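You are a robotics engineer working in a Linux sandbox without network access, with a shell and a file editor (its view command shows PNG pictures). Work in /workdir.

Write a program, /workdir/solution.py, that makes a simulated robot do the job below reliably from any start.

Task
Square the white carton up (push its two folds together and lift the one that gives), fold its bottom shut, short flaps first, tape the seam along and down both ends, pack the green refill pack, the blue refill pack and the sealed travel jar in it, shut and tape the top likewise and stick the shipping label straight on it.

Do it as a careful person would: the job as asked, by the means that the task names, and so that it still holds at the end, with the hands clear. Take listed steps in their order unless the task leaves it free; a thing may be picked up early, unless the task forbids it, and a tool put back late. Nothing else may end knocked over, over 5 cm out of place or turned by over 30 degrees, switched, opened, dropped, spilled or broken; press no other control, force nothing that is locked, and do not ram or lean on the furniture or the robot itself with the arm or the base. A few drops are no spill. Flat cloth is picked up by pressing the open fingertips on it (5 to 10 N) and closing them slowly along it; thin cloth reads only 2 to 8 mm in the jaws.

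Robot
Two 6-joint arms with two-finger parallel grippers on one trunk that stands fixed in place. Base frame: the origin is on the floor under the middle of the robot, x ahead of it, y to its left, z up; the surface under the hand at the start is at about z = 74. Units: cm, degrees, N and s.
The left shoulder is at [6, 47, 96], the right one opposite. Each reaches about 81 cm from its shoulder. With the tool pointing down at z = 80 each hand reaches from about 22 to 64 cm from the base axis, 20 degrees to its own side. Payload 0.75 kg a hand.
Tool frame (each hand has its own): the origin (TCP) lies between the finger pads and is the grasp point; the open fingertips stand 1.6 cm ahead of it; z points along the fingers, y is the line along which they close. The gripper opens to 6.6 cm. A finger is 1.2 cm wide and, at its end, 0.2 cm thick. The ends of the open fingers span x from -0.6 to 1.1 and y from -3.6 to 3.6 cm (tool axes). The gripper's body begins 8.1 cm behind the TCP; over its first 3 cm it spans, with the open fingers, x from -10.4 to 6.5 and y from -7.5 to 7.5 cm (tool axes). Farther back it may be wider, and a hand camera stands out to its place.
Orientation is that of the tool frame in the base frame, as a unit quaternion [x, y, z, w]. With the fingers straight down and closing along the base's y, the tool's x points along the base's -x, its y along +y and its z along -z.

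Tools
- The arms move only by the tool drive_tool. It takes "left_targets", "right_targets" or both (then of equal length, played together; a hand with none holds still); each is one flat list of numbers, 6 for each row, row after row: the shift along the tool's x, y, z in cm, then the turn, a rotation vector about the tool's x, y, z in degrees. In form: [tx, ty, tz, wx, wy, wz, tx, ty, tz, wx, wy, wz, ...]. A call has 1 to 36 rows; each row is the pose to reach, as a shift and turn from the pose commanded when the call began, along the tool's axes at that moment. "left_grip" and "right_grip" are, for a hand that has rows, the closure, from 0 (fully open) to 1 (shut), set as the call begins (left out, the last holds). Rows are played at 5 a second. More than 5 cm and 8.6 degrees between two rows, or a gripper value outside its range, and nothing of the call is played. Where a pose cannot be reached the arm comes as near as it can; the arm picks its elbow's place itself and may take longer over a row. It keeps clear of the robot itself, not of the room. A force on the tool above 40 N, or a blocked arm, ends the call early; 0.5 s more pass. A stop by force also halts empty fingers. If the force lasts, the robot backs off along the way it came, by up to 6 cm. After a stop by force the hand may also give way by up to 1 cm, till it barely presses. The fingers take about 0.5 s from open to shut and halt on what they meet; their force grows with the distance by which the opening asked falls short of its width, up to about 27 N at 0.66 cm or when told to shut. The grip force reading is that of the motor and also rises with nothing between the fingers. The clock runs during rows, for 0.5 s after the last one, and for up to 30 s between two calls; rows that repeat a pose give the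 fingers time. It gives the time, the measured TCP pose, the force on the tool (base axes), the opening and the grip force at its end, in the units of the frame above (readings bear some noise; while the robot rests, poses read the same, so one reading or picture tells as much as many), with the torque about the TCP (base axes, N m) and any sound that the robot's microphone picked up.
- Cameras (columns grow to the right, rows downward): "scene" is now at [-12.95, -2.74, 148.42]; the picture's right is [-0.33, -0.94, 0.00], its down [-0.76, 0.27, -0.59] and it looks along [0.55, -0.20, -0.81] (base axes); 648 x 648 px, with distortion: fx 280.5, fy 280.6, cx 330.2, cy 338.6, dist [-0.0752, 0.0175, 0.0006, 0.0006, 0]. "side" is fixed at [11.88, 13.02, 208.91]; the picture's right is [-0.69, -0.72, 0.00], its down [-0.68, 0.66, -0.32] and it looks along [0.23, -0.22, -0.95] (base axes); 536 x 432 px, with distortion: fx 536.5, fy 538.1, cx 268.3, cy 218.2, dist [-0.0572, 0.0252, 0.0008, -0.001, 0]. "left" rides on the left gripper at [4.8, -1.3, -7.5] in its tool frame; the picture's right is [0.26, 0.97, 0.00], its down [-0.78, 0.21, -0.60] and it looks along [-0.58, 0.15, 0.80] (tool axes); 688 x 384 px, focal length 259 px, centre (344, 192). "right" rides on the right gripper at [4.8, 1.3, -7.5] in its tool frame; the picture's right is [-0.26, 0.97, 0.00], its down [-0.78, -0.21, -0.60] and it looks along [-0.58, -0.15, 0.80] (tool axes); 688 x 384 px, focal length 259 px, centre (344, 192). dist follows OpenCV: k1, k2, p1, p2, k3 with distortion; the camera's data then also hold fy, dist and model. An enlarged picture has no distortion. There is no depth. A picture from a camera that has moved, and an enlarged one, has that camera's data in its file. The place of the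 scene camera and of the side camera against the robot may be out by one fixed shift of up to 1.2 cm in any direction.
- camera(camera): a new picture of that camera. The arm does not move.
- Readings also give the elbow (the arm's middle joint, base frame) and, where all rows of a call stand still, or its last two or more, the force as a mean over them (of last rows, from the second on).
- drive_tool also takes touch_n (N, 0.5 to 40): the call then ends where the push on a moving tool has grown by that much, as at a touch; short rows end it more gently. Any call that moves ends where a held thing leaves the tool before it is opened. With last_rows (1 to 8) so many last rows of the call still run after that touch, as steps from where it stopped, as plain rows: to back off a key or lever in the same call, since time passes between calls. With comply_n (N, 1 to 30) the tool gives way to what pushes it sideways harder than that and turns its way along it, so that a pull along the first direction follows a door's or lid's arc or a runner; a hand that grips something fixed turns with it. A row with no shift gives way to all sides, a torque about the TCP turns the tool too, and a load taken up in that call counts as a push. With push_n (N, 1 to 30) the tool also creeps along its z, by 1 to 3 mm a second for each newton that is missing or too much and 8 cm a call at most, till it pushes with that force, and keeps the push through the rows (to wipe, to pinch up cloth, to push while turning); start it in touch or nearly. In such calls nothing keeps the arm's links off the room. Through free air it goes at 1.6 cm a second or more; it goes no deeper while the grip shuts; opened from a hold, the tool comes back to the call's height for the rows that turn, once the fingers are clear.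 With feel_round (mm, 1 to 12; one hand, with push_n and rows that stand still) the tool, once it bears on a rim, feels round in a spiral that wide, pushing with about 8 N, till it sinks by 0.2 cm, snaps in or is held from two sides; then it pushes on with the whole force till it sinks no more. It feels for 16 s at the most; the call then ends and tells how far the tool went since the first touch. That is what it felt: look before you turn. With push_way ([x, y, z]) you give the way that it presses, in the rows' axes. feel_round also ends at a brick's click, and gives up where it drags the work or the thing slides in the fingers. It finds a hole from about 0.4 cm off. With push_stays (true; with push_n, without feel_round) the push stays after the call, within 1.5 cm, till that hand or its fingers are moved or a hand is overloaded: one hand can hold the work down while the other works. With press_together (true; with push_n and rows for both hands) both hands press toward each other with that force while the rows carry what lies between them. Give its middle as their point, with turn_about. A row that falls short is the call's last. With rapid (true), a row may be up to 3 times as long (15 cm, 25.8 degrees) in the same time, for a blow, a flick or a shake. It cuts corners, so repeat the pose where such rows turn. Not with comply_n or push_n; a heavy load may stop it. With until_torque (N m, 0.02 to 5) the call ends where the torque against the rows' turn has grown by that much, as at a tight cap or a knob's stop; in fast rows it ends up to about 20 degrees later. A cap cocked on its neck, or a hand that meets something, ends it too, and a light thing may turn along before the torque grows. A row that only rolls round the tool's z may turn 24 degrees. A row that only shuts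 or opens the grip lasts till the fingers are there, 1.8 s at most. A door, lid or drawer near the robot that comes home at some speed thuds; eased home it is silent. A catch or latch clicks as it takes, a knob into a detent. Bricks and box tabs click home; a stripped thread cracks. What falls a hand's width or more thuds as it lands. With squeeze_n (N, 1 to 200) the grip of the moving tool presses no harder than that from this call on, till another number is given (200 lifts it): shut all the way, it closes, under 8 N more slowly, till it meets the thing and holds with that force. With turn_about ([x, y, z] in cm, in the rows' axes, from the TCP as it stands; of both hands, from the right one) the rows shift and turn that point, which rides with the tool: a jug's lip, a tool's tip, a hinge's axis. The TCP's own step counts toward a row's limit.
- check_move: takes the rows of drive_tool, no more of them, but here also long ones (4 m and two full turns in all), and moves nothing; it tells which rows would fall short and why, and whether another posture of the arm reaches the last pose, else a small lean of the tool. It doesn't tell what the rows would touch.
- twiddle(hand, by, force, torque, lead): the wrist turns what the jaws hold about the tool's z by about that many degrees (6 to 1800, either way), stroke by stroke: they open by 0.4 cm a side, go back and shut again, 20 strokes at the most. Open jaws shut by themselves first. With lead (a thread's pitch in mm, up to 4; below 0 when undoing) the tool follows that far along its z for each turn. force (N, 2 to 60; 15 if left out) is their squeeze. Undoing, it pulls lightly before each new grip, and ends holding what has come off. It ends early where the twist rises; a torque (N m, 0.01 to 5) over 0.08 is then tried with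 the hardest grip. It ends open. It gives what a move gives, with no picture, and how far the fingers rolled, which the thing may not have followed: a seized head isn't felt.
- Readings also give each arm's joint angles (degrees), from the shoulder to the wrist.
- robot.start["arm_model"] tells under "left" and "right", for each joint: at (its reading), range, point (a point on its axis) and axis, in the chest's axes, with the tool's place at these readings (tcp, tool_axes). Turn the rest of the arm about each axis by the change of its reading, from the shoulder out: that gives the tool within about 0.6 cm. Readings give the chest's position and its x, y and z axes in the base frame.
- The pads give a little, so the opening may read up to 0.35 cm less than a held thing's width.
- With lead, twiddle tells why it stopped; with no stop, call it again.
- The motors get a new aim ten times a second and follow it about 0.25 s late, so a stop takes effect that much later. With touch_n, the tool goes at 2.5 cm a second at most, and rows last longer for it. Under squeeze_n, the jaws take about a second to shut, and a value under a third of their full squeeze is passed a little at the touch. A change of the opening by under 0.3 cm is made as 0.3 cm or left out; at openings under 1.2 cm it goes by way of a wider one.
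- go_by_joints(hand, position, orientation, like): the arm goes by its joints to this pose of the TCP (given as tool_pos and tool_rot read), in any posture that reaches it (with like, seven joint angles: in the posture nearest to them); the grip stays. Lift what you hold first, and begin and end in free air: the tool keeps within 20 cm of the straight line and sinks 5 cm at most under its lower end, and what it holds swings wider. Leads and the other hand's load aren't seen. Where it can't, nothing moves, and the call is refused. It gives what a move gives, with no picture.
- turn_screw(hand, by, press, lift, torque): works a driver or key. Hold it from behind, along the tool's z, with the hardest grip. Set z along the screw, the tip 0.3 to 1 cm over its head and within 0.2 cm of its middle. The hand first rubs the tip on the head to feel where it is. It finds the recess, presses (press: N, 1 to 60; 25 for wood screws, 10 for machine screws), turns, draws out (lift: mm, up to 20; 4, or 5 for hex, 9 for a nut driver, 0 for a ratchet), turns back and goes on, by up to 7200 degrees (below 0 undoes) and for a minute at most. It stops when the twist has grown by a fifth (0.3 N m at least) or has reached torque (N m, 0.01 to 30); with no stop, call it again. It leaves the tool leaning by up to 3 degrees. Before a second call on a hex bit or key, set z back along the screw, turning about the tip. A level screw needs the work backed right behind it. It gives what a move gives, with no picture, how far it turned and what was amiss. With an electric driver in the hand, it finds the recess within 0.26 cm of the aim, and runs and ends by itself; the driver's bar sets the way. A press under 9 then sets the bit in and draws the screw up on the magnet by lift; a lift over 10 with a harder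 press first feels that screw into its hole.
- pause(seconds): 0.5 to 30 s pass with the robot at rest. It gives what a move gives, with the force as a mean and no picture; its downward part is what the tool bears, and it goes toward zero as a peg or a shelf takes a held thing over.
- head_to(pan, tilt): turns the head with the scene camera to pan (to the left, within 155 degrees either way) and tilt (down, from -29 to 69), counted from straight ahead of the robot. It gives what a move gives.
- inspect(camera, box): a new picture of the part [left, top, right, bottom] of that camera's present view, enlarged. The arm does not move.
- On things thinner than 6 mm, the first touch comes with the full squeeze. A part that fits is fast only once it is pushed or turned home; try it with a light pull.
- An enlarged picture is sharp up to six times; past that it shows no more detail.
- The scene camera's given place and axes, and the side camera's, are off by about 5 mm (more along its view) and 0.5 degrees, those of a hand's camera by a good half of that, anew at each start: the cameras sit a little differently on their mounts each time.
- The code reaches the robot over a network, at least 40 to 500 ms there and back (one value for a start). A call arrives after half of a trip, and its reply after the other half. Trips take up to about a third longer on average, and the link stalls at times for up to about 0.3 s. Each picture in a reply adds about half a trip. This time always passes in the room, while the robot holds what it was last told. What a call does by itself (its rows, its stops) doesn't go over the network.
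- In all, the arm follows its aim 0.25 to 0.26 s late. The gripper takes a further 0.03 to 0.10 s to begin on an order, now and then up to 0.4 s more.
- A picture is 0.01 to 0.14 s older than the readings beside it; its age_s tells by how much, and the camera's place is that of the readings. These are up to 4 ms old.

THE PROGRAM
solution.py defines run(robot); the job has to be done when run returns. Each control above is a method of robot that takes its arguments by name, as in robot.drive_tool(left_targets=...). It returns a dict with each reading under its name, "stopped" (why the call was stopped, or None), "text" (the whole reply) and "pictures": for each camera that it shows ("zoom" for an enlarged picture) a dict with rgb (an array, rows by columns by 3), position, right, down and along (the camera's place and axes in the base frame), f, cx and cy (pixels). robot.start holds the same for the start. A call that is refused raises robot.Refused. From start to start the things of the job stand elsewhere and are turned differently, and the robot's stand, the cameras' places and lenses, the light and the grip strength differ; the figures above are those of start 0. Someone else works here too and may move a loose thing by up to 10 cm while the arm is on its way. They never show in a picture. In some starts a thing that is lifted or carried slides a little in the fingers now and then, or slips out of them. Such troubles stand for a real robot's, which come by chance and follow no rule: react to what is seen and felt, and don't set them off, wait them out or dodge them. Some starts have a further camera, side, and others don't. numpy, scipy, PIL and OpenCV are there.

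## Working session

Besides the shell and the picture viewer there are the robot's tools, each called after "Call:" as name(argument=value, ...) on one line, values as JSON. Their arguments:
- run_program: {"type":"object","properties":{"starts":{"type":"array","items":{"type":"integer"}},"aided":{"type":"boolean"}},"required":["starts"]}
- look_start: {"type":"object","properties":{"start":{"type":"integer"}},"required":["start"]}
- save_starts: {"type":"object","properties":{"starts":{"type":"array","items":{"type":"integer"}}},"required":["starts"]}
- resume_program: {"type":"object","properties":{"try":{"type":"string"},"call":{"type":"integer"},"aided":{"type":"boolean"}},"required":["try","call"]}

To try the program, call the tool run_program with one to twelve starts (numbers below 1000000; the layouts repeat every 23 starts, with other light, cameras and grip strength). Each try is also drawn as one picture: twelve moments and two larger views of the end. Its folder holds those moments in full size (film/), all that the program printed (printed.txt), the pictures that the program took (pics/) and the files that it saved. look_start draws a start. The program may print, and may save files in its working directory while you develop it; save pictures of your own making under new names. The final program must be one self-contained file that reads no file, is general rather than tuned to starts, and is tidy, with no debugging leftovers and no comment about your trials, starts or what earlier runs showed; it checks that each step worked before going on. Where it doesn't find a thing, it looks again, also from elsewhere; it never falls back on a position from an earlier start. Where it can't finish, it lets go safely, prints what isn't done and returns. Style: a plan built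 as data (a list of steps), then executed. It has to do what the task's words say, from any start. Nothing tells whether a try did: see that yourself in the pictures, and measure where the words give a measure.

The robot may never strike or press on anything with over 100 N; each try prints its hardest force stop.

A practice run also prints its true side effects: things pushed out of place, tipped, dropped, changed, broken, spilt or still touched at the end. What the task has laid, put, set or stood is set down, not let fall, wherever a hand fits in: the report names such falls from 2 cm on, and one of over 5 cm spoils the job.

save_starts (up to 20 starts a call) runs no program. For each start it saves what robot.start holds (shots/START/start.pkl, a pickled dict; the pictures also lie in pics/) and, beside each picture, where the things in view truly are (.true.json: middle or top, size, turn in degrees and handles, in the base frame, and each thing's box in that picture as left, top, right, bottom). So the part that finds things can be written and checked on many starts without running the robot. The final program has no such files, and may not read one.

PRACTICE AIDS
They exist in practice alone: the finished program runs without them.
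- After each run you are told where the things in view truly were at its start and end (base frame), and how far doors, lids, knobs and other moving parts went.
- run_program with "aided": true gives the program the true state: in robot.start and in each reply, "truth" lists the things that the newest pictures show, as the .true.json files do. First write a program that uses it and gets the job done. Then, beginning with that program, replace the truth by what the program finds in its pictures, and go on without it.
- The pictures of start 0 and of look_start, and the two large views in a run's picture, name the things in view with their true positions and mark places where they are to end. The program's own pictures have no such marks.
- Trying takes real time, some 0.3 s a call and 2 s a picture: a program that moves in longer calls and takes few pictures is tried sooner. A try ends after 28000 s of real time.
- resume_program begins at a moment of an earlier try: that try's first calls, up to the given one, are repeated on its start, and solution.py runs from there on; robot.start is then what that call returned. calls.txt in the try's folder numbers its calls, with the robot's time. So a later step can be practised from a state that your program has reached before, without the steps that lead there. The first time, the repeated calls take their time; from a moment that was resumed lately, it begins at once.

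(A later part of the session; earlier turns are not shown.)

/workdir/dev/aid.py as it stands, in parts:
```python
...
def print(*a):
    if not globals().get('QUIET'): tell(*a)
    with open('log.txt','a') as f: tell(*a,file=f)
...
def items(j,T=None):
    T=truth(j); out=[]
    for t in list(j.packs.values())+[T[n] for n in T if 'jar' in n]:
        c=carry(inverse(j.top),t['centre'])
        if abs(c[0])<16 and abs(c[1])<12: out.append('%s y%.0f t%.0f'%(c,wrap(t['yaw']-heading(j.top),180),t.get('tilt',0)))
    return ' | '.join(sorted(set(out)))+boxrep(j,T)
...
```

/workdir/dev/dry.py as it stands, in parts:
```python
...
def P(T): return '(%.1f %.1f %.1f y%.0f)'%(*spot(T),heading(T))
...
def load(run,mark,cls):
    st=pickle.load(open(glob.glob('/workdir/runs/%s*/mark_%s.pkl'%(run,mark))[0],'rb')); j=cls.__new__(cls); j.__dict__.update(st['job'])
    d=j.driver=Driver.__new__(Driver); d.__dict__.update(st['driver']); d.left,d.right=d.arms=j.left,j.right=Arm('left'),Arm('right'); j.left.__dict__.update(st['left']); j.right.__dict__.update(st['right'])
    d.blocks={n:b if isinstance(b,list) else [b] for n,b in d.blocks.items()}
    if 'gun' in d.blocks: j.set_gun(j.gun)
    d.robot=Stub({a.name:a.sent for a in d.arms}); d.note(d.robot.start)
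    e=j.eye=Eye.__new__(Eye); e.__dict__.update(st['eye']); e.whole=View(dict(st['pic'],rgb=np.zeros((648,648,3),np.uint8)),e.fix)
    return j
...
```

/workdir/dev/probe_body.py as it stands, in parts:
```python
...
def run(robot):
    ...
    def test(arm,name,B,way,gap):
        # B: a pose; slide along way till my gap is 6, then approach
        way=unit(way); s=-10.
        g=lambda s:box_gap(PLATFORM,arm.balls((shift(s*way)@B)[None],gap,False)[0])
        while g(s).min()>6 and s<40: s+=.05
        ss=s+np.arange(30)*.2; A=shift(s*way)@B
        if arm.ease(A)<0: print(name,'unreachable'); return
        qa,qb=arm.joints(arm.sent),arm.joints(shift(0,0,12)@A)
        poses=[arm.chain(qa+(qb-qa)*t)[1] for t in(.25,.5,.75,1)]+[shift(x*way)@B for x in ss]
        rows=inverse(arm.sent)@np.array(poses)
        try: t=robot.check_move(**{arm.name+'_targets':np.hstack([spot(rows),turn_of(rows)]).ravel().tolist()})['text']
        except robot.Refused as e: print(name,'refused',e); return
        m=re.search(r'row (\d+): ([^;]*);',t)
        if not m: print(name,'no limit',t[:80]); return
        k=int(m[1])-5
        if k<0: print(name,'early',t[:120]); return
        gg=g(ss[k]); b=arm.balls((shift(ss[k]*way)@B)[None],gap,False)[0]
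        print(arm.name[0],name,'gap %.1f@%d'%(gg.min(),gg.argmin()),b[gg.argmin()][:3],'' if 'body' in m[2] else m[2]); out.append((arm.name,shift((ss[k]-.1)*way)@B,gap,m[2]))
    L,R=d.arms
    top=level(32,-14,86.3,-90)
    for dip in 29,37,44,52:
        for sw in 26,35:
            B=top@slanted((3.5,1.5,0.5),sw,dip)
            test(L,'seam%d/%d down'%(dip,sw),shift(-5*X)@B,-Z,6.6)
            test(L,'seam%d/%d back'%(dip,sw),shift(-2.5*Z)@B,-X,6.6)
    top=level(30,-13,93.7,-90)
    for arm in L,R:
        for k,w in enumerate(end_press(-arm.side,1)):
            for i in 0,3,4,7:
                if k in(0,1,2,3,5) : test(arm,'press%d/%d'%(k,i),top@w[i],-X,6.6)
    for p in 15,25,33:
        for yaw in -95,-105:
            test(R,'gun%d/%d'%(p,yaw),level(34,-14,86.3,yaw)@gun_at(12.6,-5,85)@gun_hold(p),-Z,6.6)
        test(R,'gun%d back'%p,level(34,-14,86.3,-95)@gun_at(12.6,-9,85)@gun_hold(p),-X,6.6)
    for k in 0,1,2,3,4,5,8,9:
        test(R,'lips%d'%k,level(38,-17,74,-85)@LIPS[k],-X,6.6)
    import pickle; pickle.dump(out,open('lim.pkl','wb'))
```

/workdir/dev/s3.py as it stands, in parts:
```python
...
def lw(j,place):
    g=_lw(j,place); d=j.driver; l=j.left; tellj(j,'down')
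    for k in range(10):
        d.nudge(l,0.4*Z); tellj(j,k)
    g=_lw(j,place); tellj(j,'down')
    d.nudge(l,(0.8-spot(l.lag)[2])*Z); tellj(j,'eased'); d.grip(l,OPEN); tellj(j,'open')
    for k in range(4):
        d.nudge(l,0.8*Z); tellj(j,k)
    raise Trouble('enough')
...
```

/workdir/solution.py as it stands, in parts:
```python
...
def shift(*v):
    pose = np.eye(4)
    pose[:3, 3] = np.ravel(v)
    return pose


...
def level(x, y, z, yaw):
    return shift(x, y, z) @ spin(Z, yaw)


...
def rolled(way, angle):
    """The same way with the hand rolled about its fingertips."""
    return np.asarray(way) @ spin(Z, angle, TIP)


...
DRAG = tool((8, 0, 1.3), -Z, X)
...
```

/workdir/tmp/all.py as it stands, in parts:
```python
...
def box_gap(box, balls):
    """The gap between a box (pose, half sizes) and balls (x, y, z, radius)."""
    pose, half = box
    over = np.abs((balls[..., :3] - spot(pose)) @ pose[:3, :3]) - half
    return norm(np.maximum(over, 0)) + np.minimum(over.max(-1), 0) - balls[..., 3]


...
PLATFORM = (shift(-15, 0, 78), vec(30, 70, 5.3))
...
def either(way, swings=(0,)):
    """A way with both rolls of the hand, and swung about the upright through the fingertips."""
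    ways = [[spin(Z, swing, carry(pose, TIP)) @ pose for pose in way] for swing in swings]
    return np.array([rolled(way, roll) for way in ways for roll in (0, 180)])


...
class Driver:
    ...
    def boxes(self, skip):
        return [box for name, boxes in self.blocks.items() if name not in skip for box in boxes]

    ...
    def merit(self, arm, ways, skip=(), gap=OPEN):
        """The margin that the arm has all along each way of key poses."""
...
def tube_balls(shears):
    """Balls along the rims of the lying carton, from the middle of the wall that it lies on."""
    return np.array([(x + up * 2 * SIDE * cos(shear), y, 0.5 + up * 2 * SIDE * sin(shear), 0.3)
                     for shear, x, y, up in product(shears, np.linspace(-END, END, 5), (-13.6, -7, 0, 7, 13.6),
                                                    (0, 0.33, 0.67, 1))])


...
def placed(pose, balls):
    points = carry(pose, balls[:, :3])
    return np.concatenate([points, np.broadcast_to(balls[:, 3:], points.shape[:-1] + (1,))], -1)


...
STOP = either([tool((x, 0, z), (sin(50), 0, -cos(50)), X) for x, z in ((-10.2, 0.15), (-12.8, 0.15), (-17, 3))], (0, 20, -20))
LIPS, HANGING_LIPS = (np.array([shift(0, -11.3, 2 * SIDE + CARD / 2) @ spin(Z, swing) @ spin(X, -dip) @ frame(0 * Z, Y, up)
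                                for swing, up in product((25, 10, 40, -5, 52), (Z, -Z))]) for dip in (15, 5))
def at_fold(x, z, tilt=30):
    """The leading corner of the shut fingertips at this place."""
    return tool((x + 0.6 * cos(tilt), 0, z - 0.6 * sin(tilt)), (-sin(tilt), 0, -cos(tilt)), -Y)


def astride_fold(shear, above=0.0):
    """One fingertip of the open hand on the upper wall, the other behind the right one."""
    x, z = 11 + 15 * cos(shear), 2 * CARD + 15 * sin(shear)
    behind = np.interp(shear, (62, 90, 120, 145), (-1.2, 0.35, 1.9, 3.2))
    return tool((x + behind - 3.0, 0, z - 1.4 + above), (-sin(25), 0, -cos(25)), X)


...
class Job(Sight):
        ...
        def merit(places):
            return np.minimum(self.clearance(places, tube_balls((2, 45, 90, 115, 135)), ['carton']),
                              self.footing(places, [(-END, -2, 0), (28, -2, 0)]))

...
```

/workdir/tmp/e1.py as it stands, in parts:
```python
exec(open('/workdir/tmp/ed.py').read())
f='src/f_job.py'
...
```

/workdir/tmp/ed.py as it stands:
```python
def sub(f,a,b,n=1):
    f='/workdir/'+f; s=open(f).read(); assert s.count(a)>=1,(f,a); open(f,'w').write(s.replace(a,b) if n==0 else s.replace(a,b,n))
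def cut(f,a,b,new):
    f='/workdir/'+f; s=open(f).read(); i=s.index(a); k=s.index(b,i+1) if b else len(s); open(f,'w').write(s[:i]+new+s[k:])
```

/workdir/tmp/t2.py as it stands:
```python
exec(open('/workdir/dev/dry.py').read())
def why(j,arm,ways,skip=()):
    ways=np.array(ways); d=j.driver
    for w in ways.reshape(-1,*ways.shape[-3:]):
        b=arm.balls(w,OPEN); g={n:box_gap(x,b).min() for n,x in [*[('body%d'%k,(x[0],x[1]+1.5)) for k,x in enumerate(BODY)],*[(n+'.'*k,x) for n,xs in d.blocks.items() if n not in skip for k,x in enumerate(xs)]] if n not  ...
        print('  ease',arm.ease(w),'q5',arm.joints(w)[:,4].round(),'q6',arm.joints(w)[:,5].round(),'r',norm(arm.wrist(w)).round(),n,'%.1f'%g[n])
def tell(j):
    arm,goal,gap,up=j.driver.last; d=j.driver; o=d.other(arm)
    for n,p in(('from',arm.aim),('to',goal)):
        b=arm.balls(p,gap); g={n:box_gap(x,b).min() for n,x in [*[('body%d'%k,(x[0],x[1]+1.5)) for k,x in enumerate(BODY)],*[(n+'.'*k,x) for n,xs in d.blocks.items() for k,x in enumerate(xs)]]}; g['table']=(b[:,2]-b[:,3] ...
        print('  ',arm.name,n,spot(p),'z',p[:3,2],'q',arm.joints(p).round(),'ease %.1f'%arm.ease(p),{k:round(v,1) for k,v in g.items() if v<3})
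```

```bash
cd /workdir && python3 - <<'E'
exec(open('/workdir/tmp/ed.py').read())
f='dev/probe_body.py'
cut(f,"        m=re.search","        gg=g(","""        m=re.search(r'fall short: row ([0-9, ]+)',t)
        rows=[int(x) for x in re.findall(r'\\d+',m[1])] if m else []
        rows=[r for r in rows if r>4]
        if not rows: print(name,'no limit'); return
        k=rows[0]-5; m=re.search(r'row (\\d+): ([^;]*);',t)
""")
sub(f,"shift(0,0,12)@A","shift(0,0,2)@A")
cut(f,"    top=level(30","    for p in 15","")
sub(f,"top=level(32,-14,86.3,-90)","top=level(31,-8,86.3,-90)")
sub(f,"while g(s).min()>6","while g(s).min()>5.5")
sub(f,"for yaw in -95,-105","for yaw in -100,-105,-110")
sub(f,"for k in 0,1,2,3,4,5,8,9:","for k in range(10):")
sub(f,"    import pickle","""    for x in (8,): test(R,'drag',level(30,-17,74,-85)@DRAG,-X,6.6); test(R,'drag2',rolled(level(30,-17,74,-85)@DRAG,180),-X,6.6)
    import pickle""")
E
cat src/[a-e]*.py dev/probe_body.py > solution.py
```

```text
(no output)
```

Call:
run_program(starts=[0], aided=true)

```text
start 0: the program ran to its end; ended at 9 s after 40 calls; force stops 0; side effects: none; picture: runs/151_start0/film.png
truly, at the start (base frame, cm): white carton middle [47.8, -23.3, 74.2], turned -80.0 degrees; refill pack middle [31.2, 4.2, 76.0], turned -88.0 degrees; white carton inside top [42.4, -24.3, 81.8], turned -80.0 degrees; refill pack middle [40.9, 2.7, 76.0], turned 113.0 degrees; sealed travel jar middle [41.4, 14.2, 79.1], turned -78.0 degrees; shipping label middle [55.4, 3.3, 81.5], turned -67.0 degrees; white carton left bottom flap middle [37.8, -21.5, 74.8], turned to 0.0 degrees (shut 90.0, open 0.0); white carton front bottom flap middle [38.0, -25.1, 74.2], turned to 0.0 degrees (shut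 90.0, open 0.0); white carton back bottom flap middle [40.7, -39.8, 75.1], turned to 0.0 degrees (shut 90.0, open 0.0); white carton left wall middle [47.1, -19.8, 74.8], turned to 2.0 degrees (shut 90.0, open 0.0); label feeder middle [57.8, 4.3, 77.7], turned -67.0 degrees; white carton back wall middle [50.4, -38.1, 75.1], turned to 178.0 degrees (shut 90.0, open 0.0); white carton left top flap middle [56.5, -18.2, 74.8], turned to 0.0 degrees (shut 90.0, open 0.0); white carton front top flap middle [57.5, -21.5, 74.2], turned to 0.0 degrees (shut 90.0, open 0.0); white carton back top flap middle [60.2, -36.3, 75.1], turned to 0.0 degrees (shut 90.0, open 0.0)
truly, at the end (base frame, cm): white carton middle [47.8, -23.3, 74.2], turned -80.0 degrees; refill pack middle [31.2, 4.2, 76.0], turned -88.0 degrees; white carton inside top [42.4, -24.3, 81.8], turned -80.0 degrees; refill pack middle [40.9, 2.7, 76.0], turned 113.0 degrees; sealed travel jar middle [41.4, 14.2, 79.1], turned -78.0 degrees; shipping label middle [55.4, 3.3, 81.5], turned -67.0 degrees; white carton left bottom flap middle [37.8, -21.5, 74.8], turned to 0.0 degrees (shut 90.0, open 0.0); white carton front bottom flap middle [38.0, -25.1, 74.2], turned to 0.0 degrees (shut 90.0, open 0.0); white carton back bottom flap middle [40.7, -39.8, 75.1], turned to 0.0 degrees (shut 90.0, open 0.0); white carton left wall middle [47.1, -19.8, 74.8], turned to 2.0 degrees (shut 90.0, open 0.0); label feeder middle [57.8, 4.3, 77.7], turned -67.0 degrees; white carton back wall middle [50.4, -38.1, 75.1], turned to 178.0 degrees (shut 90.0, open 0.0); white carton left top flap middle [56.5, -18.2, 74.8], turned to 0.0 degrees (shut 90.0, open 0.0); white carton front top flap middle [57.5, -21.5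, 74.2], turned to 0.0 degrees (shut 90.0, open 0.0); white carton back top flap middle [60.2, -36.3, 75.1], turned to 0.0 degrees (shut 90.0, open 0.0)
truly, parts that move: white carton left bottom flap turns from 90 (shut) to 0 (open) degrees: 0 at the start, 0 to 0 on the way, 0 at the end; white carton front bottom flap turns from 90 (shut) to 0 (open) degrees: 0 at the start, 0 to 0 on the way, 0 at the end; white carton back bottom flap turns from 90 (shut) to 0 (open) degrees: 0 at the start, 0 to 0 on the way, 0 at the end; white carton left wall turns from 90 (shut) to 0 (open) degrees: 2 at the start, 2 to 2 on the way, 2 at the end; white carton back wall turns from 90 (shut) to 0 (open) degrees: 178 at the start, 178 to 178 on the way, 178 at the end; white carton left top flap turns from 90 (shut) to 0 (open) degrees: 0 at the start, 0 to 0 on the way, 0 at the end; white carton front top flap turns from 90 (shut) to 0 (open) degrees: 0 at the start, 0 to 0 on the way, 0 at the end; white carton back top flap turns from 90 (shut) to 0 (open) degrees: 0 at the start, 0 to 0 on the way, 0 at the end
l seam29/26 down gap 5.5@12 [12.8 -4.3 91.9] the arm is stretched
l seam29/26 back gap 5.5@12 [23.6 -4.3 83.6] joint 2 at its end (1 is at the shoulder)
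l seam29/35 down gap 5.5@12 [14.1 -2.1 91.9] the arm is stretched
l seam29/35 back gap 5.5@12 [23.6 -2.1 83.6] joint 2 at its end (1 is at the shoulder)
l seam37/26 down gap 5.5@12 [12.8 -4.3 91.9] the arm is stretched
l seam37/26 back gap 5.5@12 [23.2 -4.3 85.9] joint 2 at its end (1 is at the shoulder)
l seam37/35 down gap 5.5@12 [14.1 -2.1 91.9] the arm is stretched
l seam37/35 back gap 5.5@12 [23.2 -2.1 85.9] joint 2 at its end (1 is at the shoulder)
l seam44/26 down gap 5.5@12 [13.1 -4.5 91.9] the arm is stretched
l seam44/26 back gap 5.5@12 [22.3 -4.5 87.9] the arm is stretched
l seam44/35 down gap 5.5@12 [14.4 -2.3 91.9] joint 6 at its end (1 is at the shoulder)
l seam44/35 back gap 5.5@12 [22.2 -2.3 87.9] the arm is stretched
l seam52/26 down gap 5.5@12 [13.7 -4.8 91.9] joint 6 at its end (1 is at the shoulder)
l seam52/26 back gap 5.5@12 [20.3 -4.8 90.1] joint 2 at its end (1 is at the shoulder)
l seam52/35 down gap 5.5@12 [14.9 -2.7 91.9] joint 6 at its end (1 is at the shoulder)
l seam52/35 back gap 5.5@12 [20.3 -2.7 90.1] the arm is stretched
gun15/-100 no limit
gun15/-105 no limit
r gun15/-110 gap 3.6@6 [ 16.8 -54.5  89.2] 
gun15 back no limit
r gun25/-100 gap -0.2@14 [ 16.5 -64.7  86.8] 
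r gun25/-105 gap 1.9@6 [ 19.1 -54.9  85. ] 
r gun25/-110 gap 5.5@6 [ 15.6 -53.5  91.3] 
gun25 back no limit
gun33/-100 no limit
r gun33/-105 gap 1.8@6 [ 18.2 -54.1  86.3] 
r gun33/-110 gap 5.5@6 [ 14.8 -52.6  91.4] 
gun33 back no limit
r lips0 gap 5.5@6 [ 22.4 -23.   86.5] the arm can't take that pose from this posture
lips1 no limit
r lips2 gap 5.5@6 [ 22.4 -20.6  86.5] joint 6 at its end (1 is at the shoulder)
lips3 no limit
r lips4 gap 5.5@6 [ 22.4 -25.1  86.5] joint 4 at its end (1 is at the shoulder)
lips5 no limit
r lips6 gap 5.5@6 [ 22.4 -18.   86.5] joint 6 at its end (1 is at the shoulder)
lips7 no limit
r lips8 gap 3.3@6 [ 20.  -26.4  86.5] joint 4 at its end (1 is at the shoulder)
r lips9 gap 5.5@9 [ 22.4 -26.4  86.5] joint 4 at its end (1 is at the shoulder)
r drag gap 5.5@12 [ 21.1 -25.7  89.3] joint 6 at its end (1 is at the shoulder)
drag2 no limit
```

```bash
cd /workdir && grep -v "no limit" runs/151_start0/printed.txt | head -50 | cut -c1-100; grep "no limit" runs/151_start0/printed.txt | tr '\n' ';'
```

```text
l seam29/26 down gap 5.5@12 [12.8 -4.3 91.9] the arm is stretched
l seam29/26 back gap 5.5@12 [23.6 -4.3 83.6] joint 2 at its end (1 is at the shoulder)
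l seam29/35 down gap 5.5@12 [14.1 -2.1 91.9] the arm is stretched
l seam29/35 back gap 5.5@12 [23.6 -2.1 83.6] joint 2 at its end (1 is at the shoulder)
l seam37/26 down gap 5.5@12 [12.8 -4.3 91.9] the arm is stretched
l seam37/26 back gap 5.5@12 [23.2 -4.3 85.9] joint 2 at its end (1 is at the shoulder)
l seam37/35 down gap 5.5@12 [14.1 -2.1 91.9] the arm is stretched
l seam37/35 back gap 5.5@12 [23.2 -2.1 85.9] joint 2 at its end (1 is at the shoulder)
l seam44/26 down gap 5.5@12 [13.1 -4.5 91.9] the arm is stretched
l seam44/26 back gap 5.5@12 [22.3 -4.5 87.9] the arm is stretched
l seam44/35 down gap 5.5@12 [14.4 -2.3 91.9] joint 6 at its end (1 is at the shoulder)
l seam44/35 back gap 5.5@12 [22.2 -2.3 87.9] the arm is stretched
l seam52/26 down gap 5.5@12 [13.7 -4.8 91.9] joint 6 at its end (1 is at the shoulder)
l seam52/26 back gap 5.5@12 [20.3 -4.8 90.1] joint 2 at its end (1 is at the shoulder)
l seam52/35 down gap 5.5@12 [14.9 -2.7 91.9] joint 6 at its end (1 is at the shoulder)
l seam52/35 back gap 5.5@12 [20.3 -2.7 90.1] the arm is stretched
r gun15/-110 gap 3.6@6 [ 16.8 -54.5  89.2] 
r gun25/-100 gap -0.2@14 [ 16.5 -64.7  86.8] 
r gun25/-105 gap 1.9@6 [ 19.1 -54.9  85. ] 
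r gun25/-110 gap 5.5@6 [ 15.6 -53.5  91.3] 
r gun33/-105 gap 1.8@6 [ 18.2 -54.1  86.3] 
r gun33/-110 gap 5.5@6 [ 14.8 -52.6  91.4] 
r lips0 gap 5.5@6 [ 22.4 -23.   86.5] the arm can't take that pose from this posture
r lips2 gap 5.5@6 [ 22.4 -20.6  86.5] joint 6 at its end (1 is at the shoulder)
r lips4 gap 5.5@6 [ 22.4 -25.1  86.5] joint 4 at its end (1 is at the shoulder)
r lips6 gap 5.5@6 [ 22.4 -18.   86.5] joint 6 at its end (1 is at the shoulder)
r lips8 gap 3.3@6 [ 20.  -26.4  86.5] joint 4 at its end (1 is at the shoulder)
r lips9 gap 5.5@9 [ 22.4 -26.4  86.5] joint 4 at its end (1 is at the shoulder)
r drag gap 5.5@12 [ 21.1 -25.7  89.3] joint 6 at its end (1 is at the shoulder)
gun15/-100 no limit;gun15/-105 no limit;gun15 back no limit;gun25 back no limit;gun33/-100 no limit;gun33 back no limit;lips1 no limit;lips3 no limit;lips5 no limit;lips7 no limit;drag2 no limit;
```

```bash
cd /workdir && cat runs/149_start1168/log.txt | cut -c1-200 | head -50; grep -A12 "^#2 " runs/143_start1145/log.txt | cut -c1-160
```

```text
   v1 lying (33.2 -8.6 74.0 y-80) sh 2 q 0.46 
edge 23.0 54.4 gun (52.0 -42.3 76.9 y25) label (47.9 11.3 81.5 y-4) ['(32.0 12.0 76.0 y-168)', '(25.7 39.7 76.0 y178)', '(31.9 32.1 79.1 y0)']
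   v2 lying (32.8 -8.6 74.0 y-80) sh 2 q 0.46 
edge 22.6 54.4 gun (51.6 -42.0 76.9 y24) label (47.7 11.3 81.5 y-5) ['(31.9 12.0 76.0 y-168)', '(25.6 39.8 76.0 y178)', '(31.8 32.1 79.1 y0)']
#1 survey done: call 77 t=143 cpu 24 margin 0.0 rss 362
   v3 hand jar (31.8 32.1 79.1 y0) -> (32.5 32.0 79.1 y0) q 0.82
   v4 hand jar (60.0 38.0 79.1 y0) -> (59.7 38.2 79.1 y0) q 0.83
   v5 hand green pack (31.9 12.0 76.0 y-168) -> (31.7 12.2 76.0 y-169) q 0.73
   v6 hand green pack (48.0 38.0 76.0 y0) -> (48.3 37.9 76.0 y-0) q 0.63
#2 clear_goods done: call 106 t=214 cpu 3 margin 0.0 rss 362
   v7 hand gun (51.6 -42.1 76.9 y24) -> (51.7 -42.7 76.9 y26) q 0.74 true (51.2 -43.1 76.9 y23)
#3 clear_gun done: call 119 t=237 cpu 4 margin -0.0 rss 362
   v8 lying (32.8 -8.6 74.0 y-80) sh 2 q 0.48 
   v9 lying (32.8 -8.6 74.0 y-80) sh 2 q 0.50 true (32.3 -8.6 y-80) z 74.7 sh 2
   v10 lying (33.6 -9.3 74.0 y-81) sh 35 q 0.57 true (33.0 -9.5 y-81) z 78.9 sh 37
   v11 lying (51.3 -7.3 74.0 y-80) sh 2 q 0.26 true (32.9 -6.9 y-80) z 83.1 sh 115
   v12 lying (74.4 -5.0 74.0 y-82) sh 94 q 0.25 true (32.9 -6.9 y-80) z 83.0 sh 114
TROUBLE 4 square_up () Trouble('the right arm cannot reach far enough') [('square_up', 1631), ('drag_flat', 1564), ('travel', 428)] call 149
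   at l tip [ 21.7  52.  106.6] err [-0.  -0.   0.2] F [1.9 0.7 2.1] w 0.0 ease 6.9
   at r tip [ 34.7 -17.4  94.1] err [-0.1  0.  -1.1] F [-0.4  1.2 -7.5] w 6.57 ease 13.1
Could not square the carton up: the right arm cannot reach far enough.
   withdrawn right
   withdrawn left
   v14 lying (78.4 -4.6 74.0 y-82) sh 94 q 0.28 
TROUBLE 4 square_up () Trouble('the right arm cannot reach far enough') [('square_up', 1634), ('bend_over', 1614), ('travel', 428)] call 158
   at l tip [ 21.6  51.9 106.6] err [-0.  -0.1  0.2] F [-0.7 -0.8 -1.6] w 3.0 ease 6.9
   at r tip [ 21.6 -70.  106.6] err [-0.  -0.   0.2] F [ 1.5 -1.6  1.3] w 6.57 ease 8.3
Could not square the carton up: the right arm cannot reach far enough.
   withdrawn right
   withdrawn left
   v16 lying (78.4 -4.6 74.0 y-82) sh 94 q 0.24 
TROUBLE 4 square_up () Trouble('the right arm cannot reach far enough') [('square_up', 1634), ('bend_over', 1614), ('travel', 428)] call 165
   at l tip [ 21.6  52.  106.6] err [-0.  -0.   0.2] F [ 0.4 -0.3 -0.7] w 3.0 ease 6.9
   at r tip [ 21.6 -70.  106.5] err [-0.1  0.   0.1] F [0.6 0.2 0.3] w 6.57 ease 8.3
Could not square the carton up: the right arm cannot reach far enough.
   withdrawn right
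   withdrawn left
   v18 lying (78.4 -4.6 74.0 y-82) sh 94 q 0.28 
TROUBLE 4 square_up () Trouble('the right arm cannot reach far enough') [('square_up', 1634), ('bend_over', 1614), ('travel', 428)] call 172
   at l tip [ 21.6  52.  106.6] err [-0.  -0.   0.2] F [-0.1  0.2 -0.1] w 3.0 ease 6.9
   at r tip [ 21.6 -70.  106.5] err [-0.1  0.   0.1] F [-1.   0.1  0.1] w 6.57 ease 8.3
Could not square the carton up: the right arm cannot reach far enough.
   withdrawn right
   withdrawn left
   v20 lying (78.4 -4.5 74.0 y-82) sh 94 q 0.28 
Not done: square the carton up; stand it with its bottom up; fold the short flaps of the bottom; shut and tape the bottom; turn it over; spread its far flap; pack the green refill pack; pack the blue 
#2 clear_goods done: call 102 t=210 cpu 4 margin 0.0 rss 362
   v7 hand gun (51.6 -42.0 76.9 y24) -> (51.4 -42.9 76.9 y25) q 0.68 true (51.2 -43.1 76.9 y23)
#3 clear_gun done: call 115 t=233 cpu 5 margin -0.1 rss 362
   v8 lying (32.8 -8.4 74.0 y-80) sh 2 q 0.49 
   v9 lying (32.9 -8.4 74.0 y-80) sh 2 q 0.53 true (32.3 -8.5 y-80) z 74.7 sh 2
   v10 lying (33.3 -8.9 74.0 y-80) sh 34 q 0.64 true (32.7 -9.1 y-80) z 78.7 sh 35
   [139 drive_tool] row 17 (right hand): F at 40 N (the readings are from after the stop); []
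   v11 lying (32.4 -5.9 74.0 y-87) sh 82 q 0.45 true (31.7 -6.1 y-87) z 81.8 sh 82
#4 square_up done: call 142 t=309 cpu 15 margin -0.4 rss 362
   v12 lying (32.3 -5.9 74.0 y-86) sh 82 q 0.37 true (31.7 -6.1 y-87) z 81.8 sh 82
   v13 lying (32.6 -5.8 74.0 y-86) sh 82 q 0.42 true (31.7 -6.1 y-87) z 81.8 sh 82
   v14 top (30.2 -12.8 93.7 y-89) sh 77 [ 2.  1. -1. -0.] q 0.53 true (29.6 -12.7 y-88) z 93.6 tilt 0 sh 77 bbf=-1 fbf=-1 lbf=0 rbf=0
#5 stand_up done: call 155 t=362 cpu 22 margin 1.2 rss 362
```

View /workdir/runs/149_start1168/film.png

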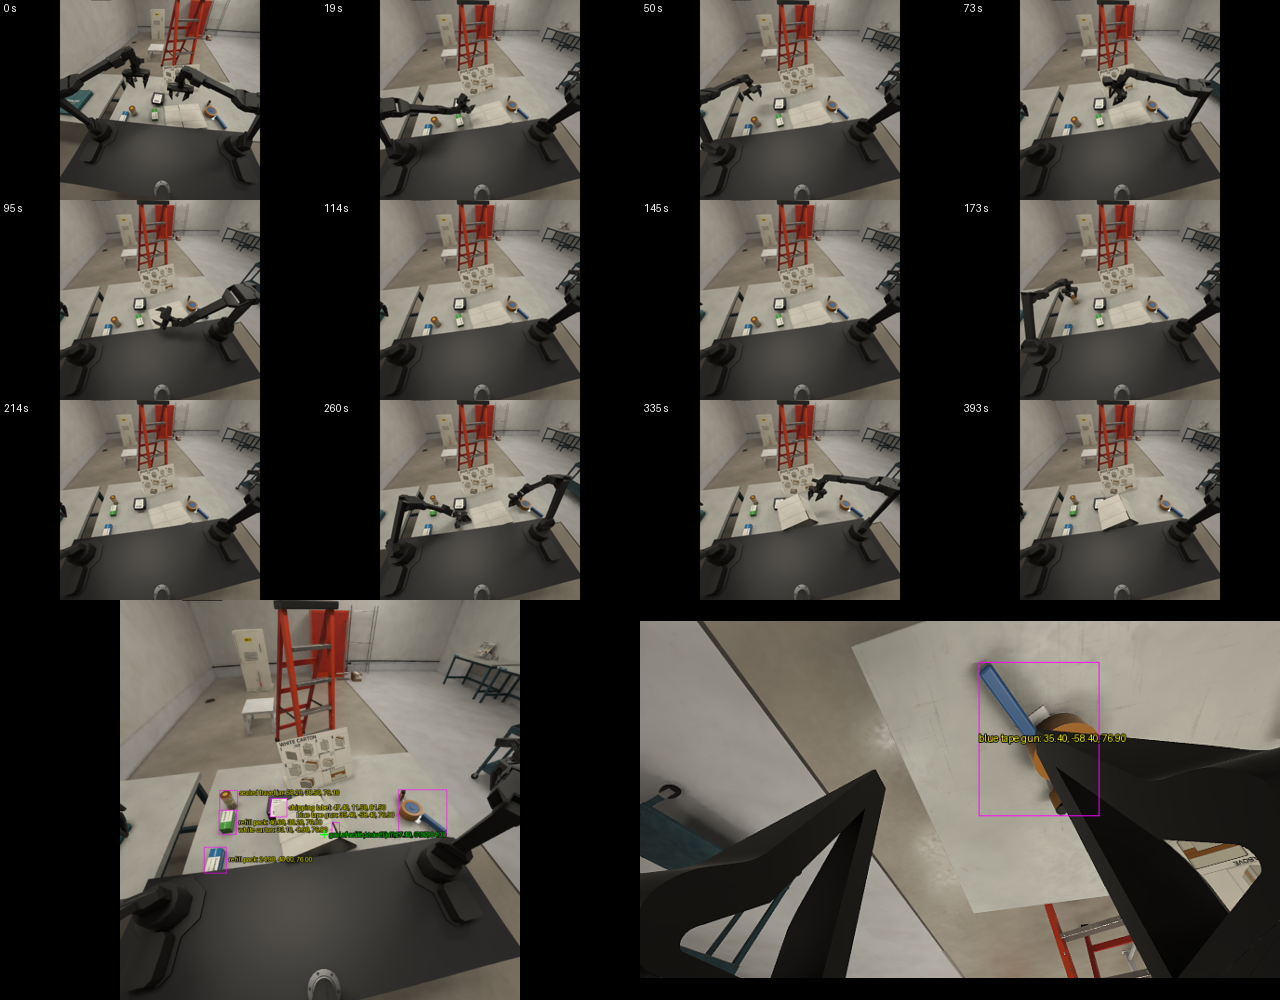

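```bash
cd /workdir && cat > tmp/q1.py <<'E'
exec(open('/workdir/tmp/t2.py').read())
j=load('149_start1168',3,Dry); d=j.driver
print(P(j.flat),P(j.gun),P(j.label),j.edge,{k:[(P(b[0]),b[1]) for b in v] for k,v in d.blocks.items() if k in('leaflet',)})
names=['plat']+[n for n,bs in d.blocks.items() if n!='carton' for b in bs]
for yaw in -80,-90:
  for y in (-8.5,-12,-15,-18,-21):
    out=[]
    for x in 31,33,35,37,39:
        p=level(x,y,74,yaw); balls=placed(p,tube_balls((2,45,90,115,135)))
        g=[box_gap(b,balls).min() for b in [PLATFORM,*d.boxes(['carton'])]]
        mv=[(j.left, STOP), (j.right, [[at_fold(27.5, 0.8), at_fold(13, 15)]]),(j.right, either([astride_fold(a) for a in (30, 90, 135)])), (j.right, either([DRAG])),(j.right, LIPS[:, None] @ [shift(0, 0, z) for z in (-6, 0)])]
        m=[d.merit(a,p@np.asarray(w),['carton']).max() for a,w in mv]
        out.append('%s%.1f m%d %.1f'%(names[np.argmin(g)][:4],min(g),np.argmin(m),min(m)))
    print(yaw,y,' | '.join(out))
E
python3 tmp/q1.py; cat dev/lay.py | head -40
```

```text
(32.8 -8.6 74.0 y-80) (50.7 -56.4 76.9 y25) (47.7 11.3 81.5 y-5) 22.599999999999977 {'leaflet': [('(78.7 -13.5 83.6 y0)', array([15., 26., 14.]))]}
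-80 -8.5 plat-0.9 m4 -0.9 | feed-0.5 m4 -0.2 | feed-2.1 m4 -0.1 | feed-3.4 m4 0.7 | feed-3.6 m1 -0.1
-80 -12 plat-0.9 m4 -0.9 | feed0.4 m4 -0.9 | feed0.1 m1 -1.3 | feed0.0 m1 -1.3 | feed-0.1 m1 -1.3
-80 -15 plat-0.9 m1 -1.3 | feed0.4 m1 -1.3 | feed0.1 m1 -1.3 | feed0.1 m1 -1.9 | feed0.1 m1 -1.3
-80 -18 plat-0.9 m1 -2.0 | plat1.1 m1 -2.4 | gun2.0 m1 -2.4 | gun2.3 m1 -2.4 | gun2.1 m1 -2.4
-80 -21 plat-0.9 m1 -2.4 | gun0.1 m1 -2.6 | gun-0.8 m1 -3.4 | gun0.2 m1 -4.0 | gun-0.6 m1 -3.1
-90 -8.5 feed-1.1 m4 -0.9 | feed-1.2 m4 -0.8 | feed-1.4 m4 -0.0 | feed-1.5 m4 0.8 | feed-1.7 m4 1.5
-90 -12 feed0.1 m4 -0.9 | feed0.1 m4 -0.8 | feed0.1 m4 -0.0 | feed0.1 m1 0.0 | feed0.1 m1 -0.8
-90 -15 feed1.8 m4 -0.9 | feed1.6 m1 -0.9 | feed1.5 m1 -1.3 | feed1.3 m1 -1.3 | feed1.1 m1 -1.6
-90 -18 gun1.3 m1 -0.9 | gun0.4 m1 -1.7 | gun1.3 m1 -2.4 | gun1.6 m1 -2.4 | gun0.7 m1 -2.4
-90 -21 gun-1.3 m1 -2.4 | gun-1.3 m1 -2.4 | gun-0.3 m1 -2.4 | gun-1.2 m1 -3.1 | gun-1.3 m1 -4.0
import json,glob,pickle,numpy as np,cv2
def truth(s):
    T={}
    for f in sorted(glob.glob(f'/workdir/shots/{s}/pics/*true.json')):
        d=json.load(open(f)); L=[v for v in d.values() if isinstance(v,list)][0]
        for t in L:
            n=t['name']
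            if n=='refill pack': n+=str(t['centre'][:2])
            T[n]=t
    return T
def rect(c,sz,yaw):
    a=np.radians(yaw); u=np.array([np.cos(a),np.sin(a)]); v=np.array([-u[1],u[0]])
    return np.array([np.array(c[:2])+u*i*sz[0]/2+v*j*sz[1]/2 for i,j in((1,1),(1,-1),(-1,-1),(-1,1))])
if __name__=='__main__':
    S=3.0; ims=[]
    for s in range(23):
        T=truth(s); im=np.full((int(65*S),int(125*S),3),255,np.uint8)
        px=lambda P:np.round(np.stack([(50-np.array(P)[...,1])*S,(80-np.array(P)[...,0])*S],-1)).astype(np.int32)
        for x in range(20,80,10): cv2.line(im,tuple(px([x,50])),tuple(px([x,-75])),(230,230,230))
        for y in range(-70,50,10): cv2.line(im,tuple(px([15,y])),tuple(px([80,y])),(230,230,230) if y else (160,160,160))
        cv2.circle(im,tuple(px([6,47])),int(60*S),(255,180,180)); cv2.circle(im,tuple(px([6,47])),int(76*S),(255,180,180)); cv2.circle(im,tuple(px([6,-47])),int(60*S),(180,255,180))
        for n,t in T.items():
            if n=='white carton':
                a=np.radians(t['yaw']); u=np.array([np.cos(a),np.sin(a)])
                cv2.polylines(im,[px(rect(np.array(t['centre'][:2])+7.5*u,(37,27.5),t['yaw']))],True,(0,0,0))
            elif n.startswith('refill'): cv2.fillPoly(im,[px(rect(t['centre'],t['size'],t['yaw']))],(0,160,0))
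            elif 'jar' in n: cv2.circle(im,tuple(px(t['centre'][:2])),int(2.8*S),(0,120,220),-1)
            elif 'feeder' in n: cv2.polylines(im,[px(rect(t['centre'],t['size'],t['yaw']))],True,(60,60,60),2)
            elif 'label' in n: cv2.polylines(im,[px(rect(t['centre'],t['size'],t['yaw']))],True,(200,0,200))
            elif 'gun' in n:
                a=np.radians(t['yaw']); u=np.array([np.cos(a),np.sin(a)]); v=np.array([-u[1],u[0]]); H=np.array(t['handles'][0][:2])
                cv2.fillPoly(im,[px(rect(H,(12.8,2.3),t['yaw']))],(255,0,0)); cv2.circle(im,tuple(px(H+12.6*u+2.4*v)),int(5.4*S),(0,140,255),2); cv2.circle(im,tuple(px(H+23.15*u-3.8*v)),int(1.2*S),(0,0,0),-1)
            elif 'white' not in n: print(s,n,t.get('centre'),t.get('size'))
        cv2.putText(im,str(s),(3,14),0,0.5,(0,0,255),1); cv2.rectangle(im,(0,0),(im.shape[1]-1,im.shape[0]-1),(0,0,0)); ims.append(im)
    ims.append(ims[0]*0)
    cv2.imwrite('/workdir/tmp/m.png',np.vstack([np.hstack(ims[i:i+4]) for i in range(0,24,4)]))
```

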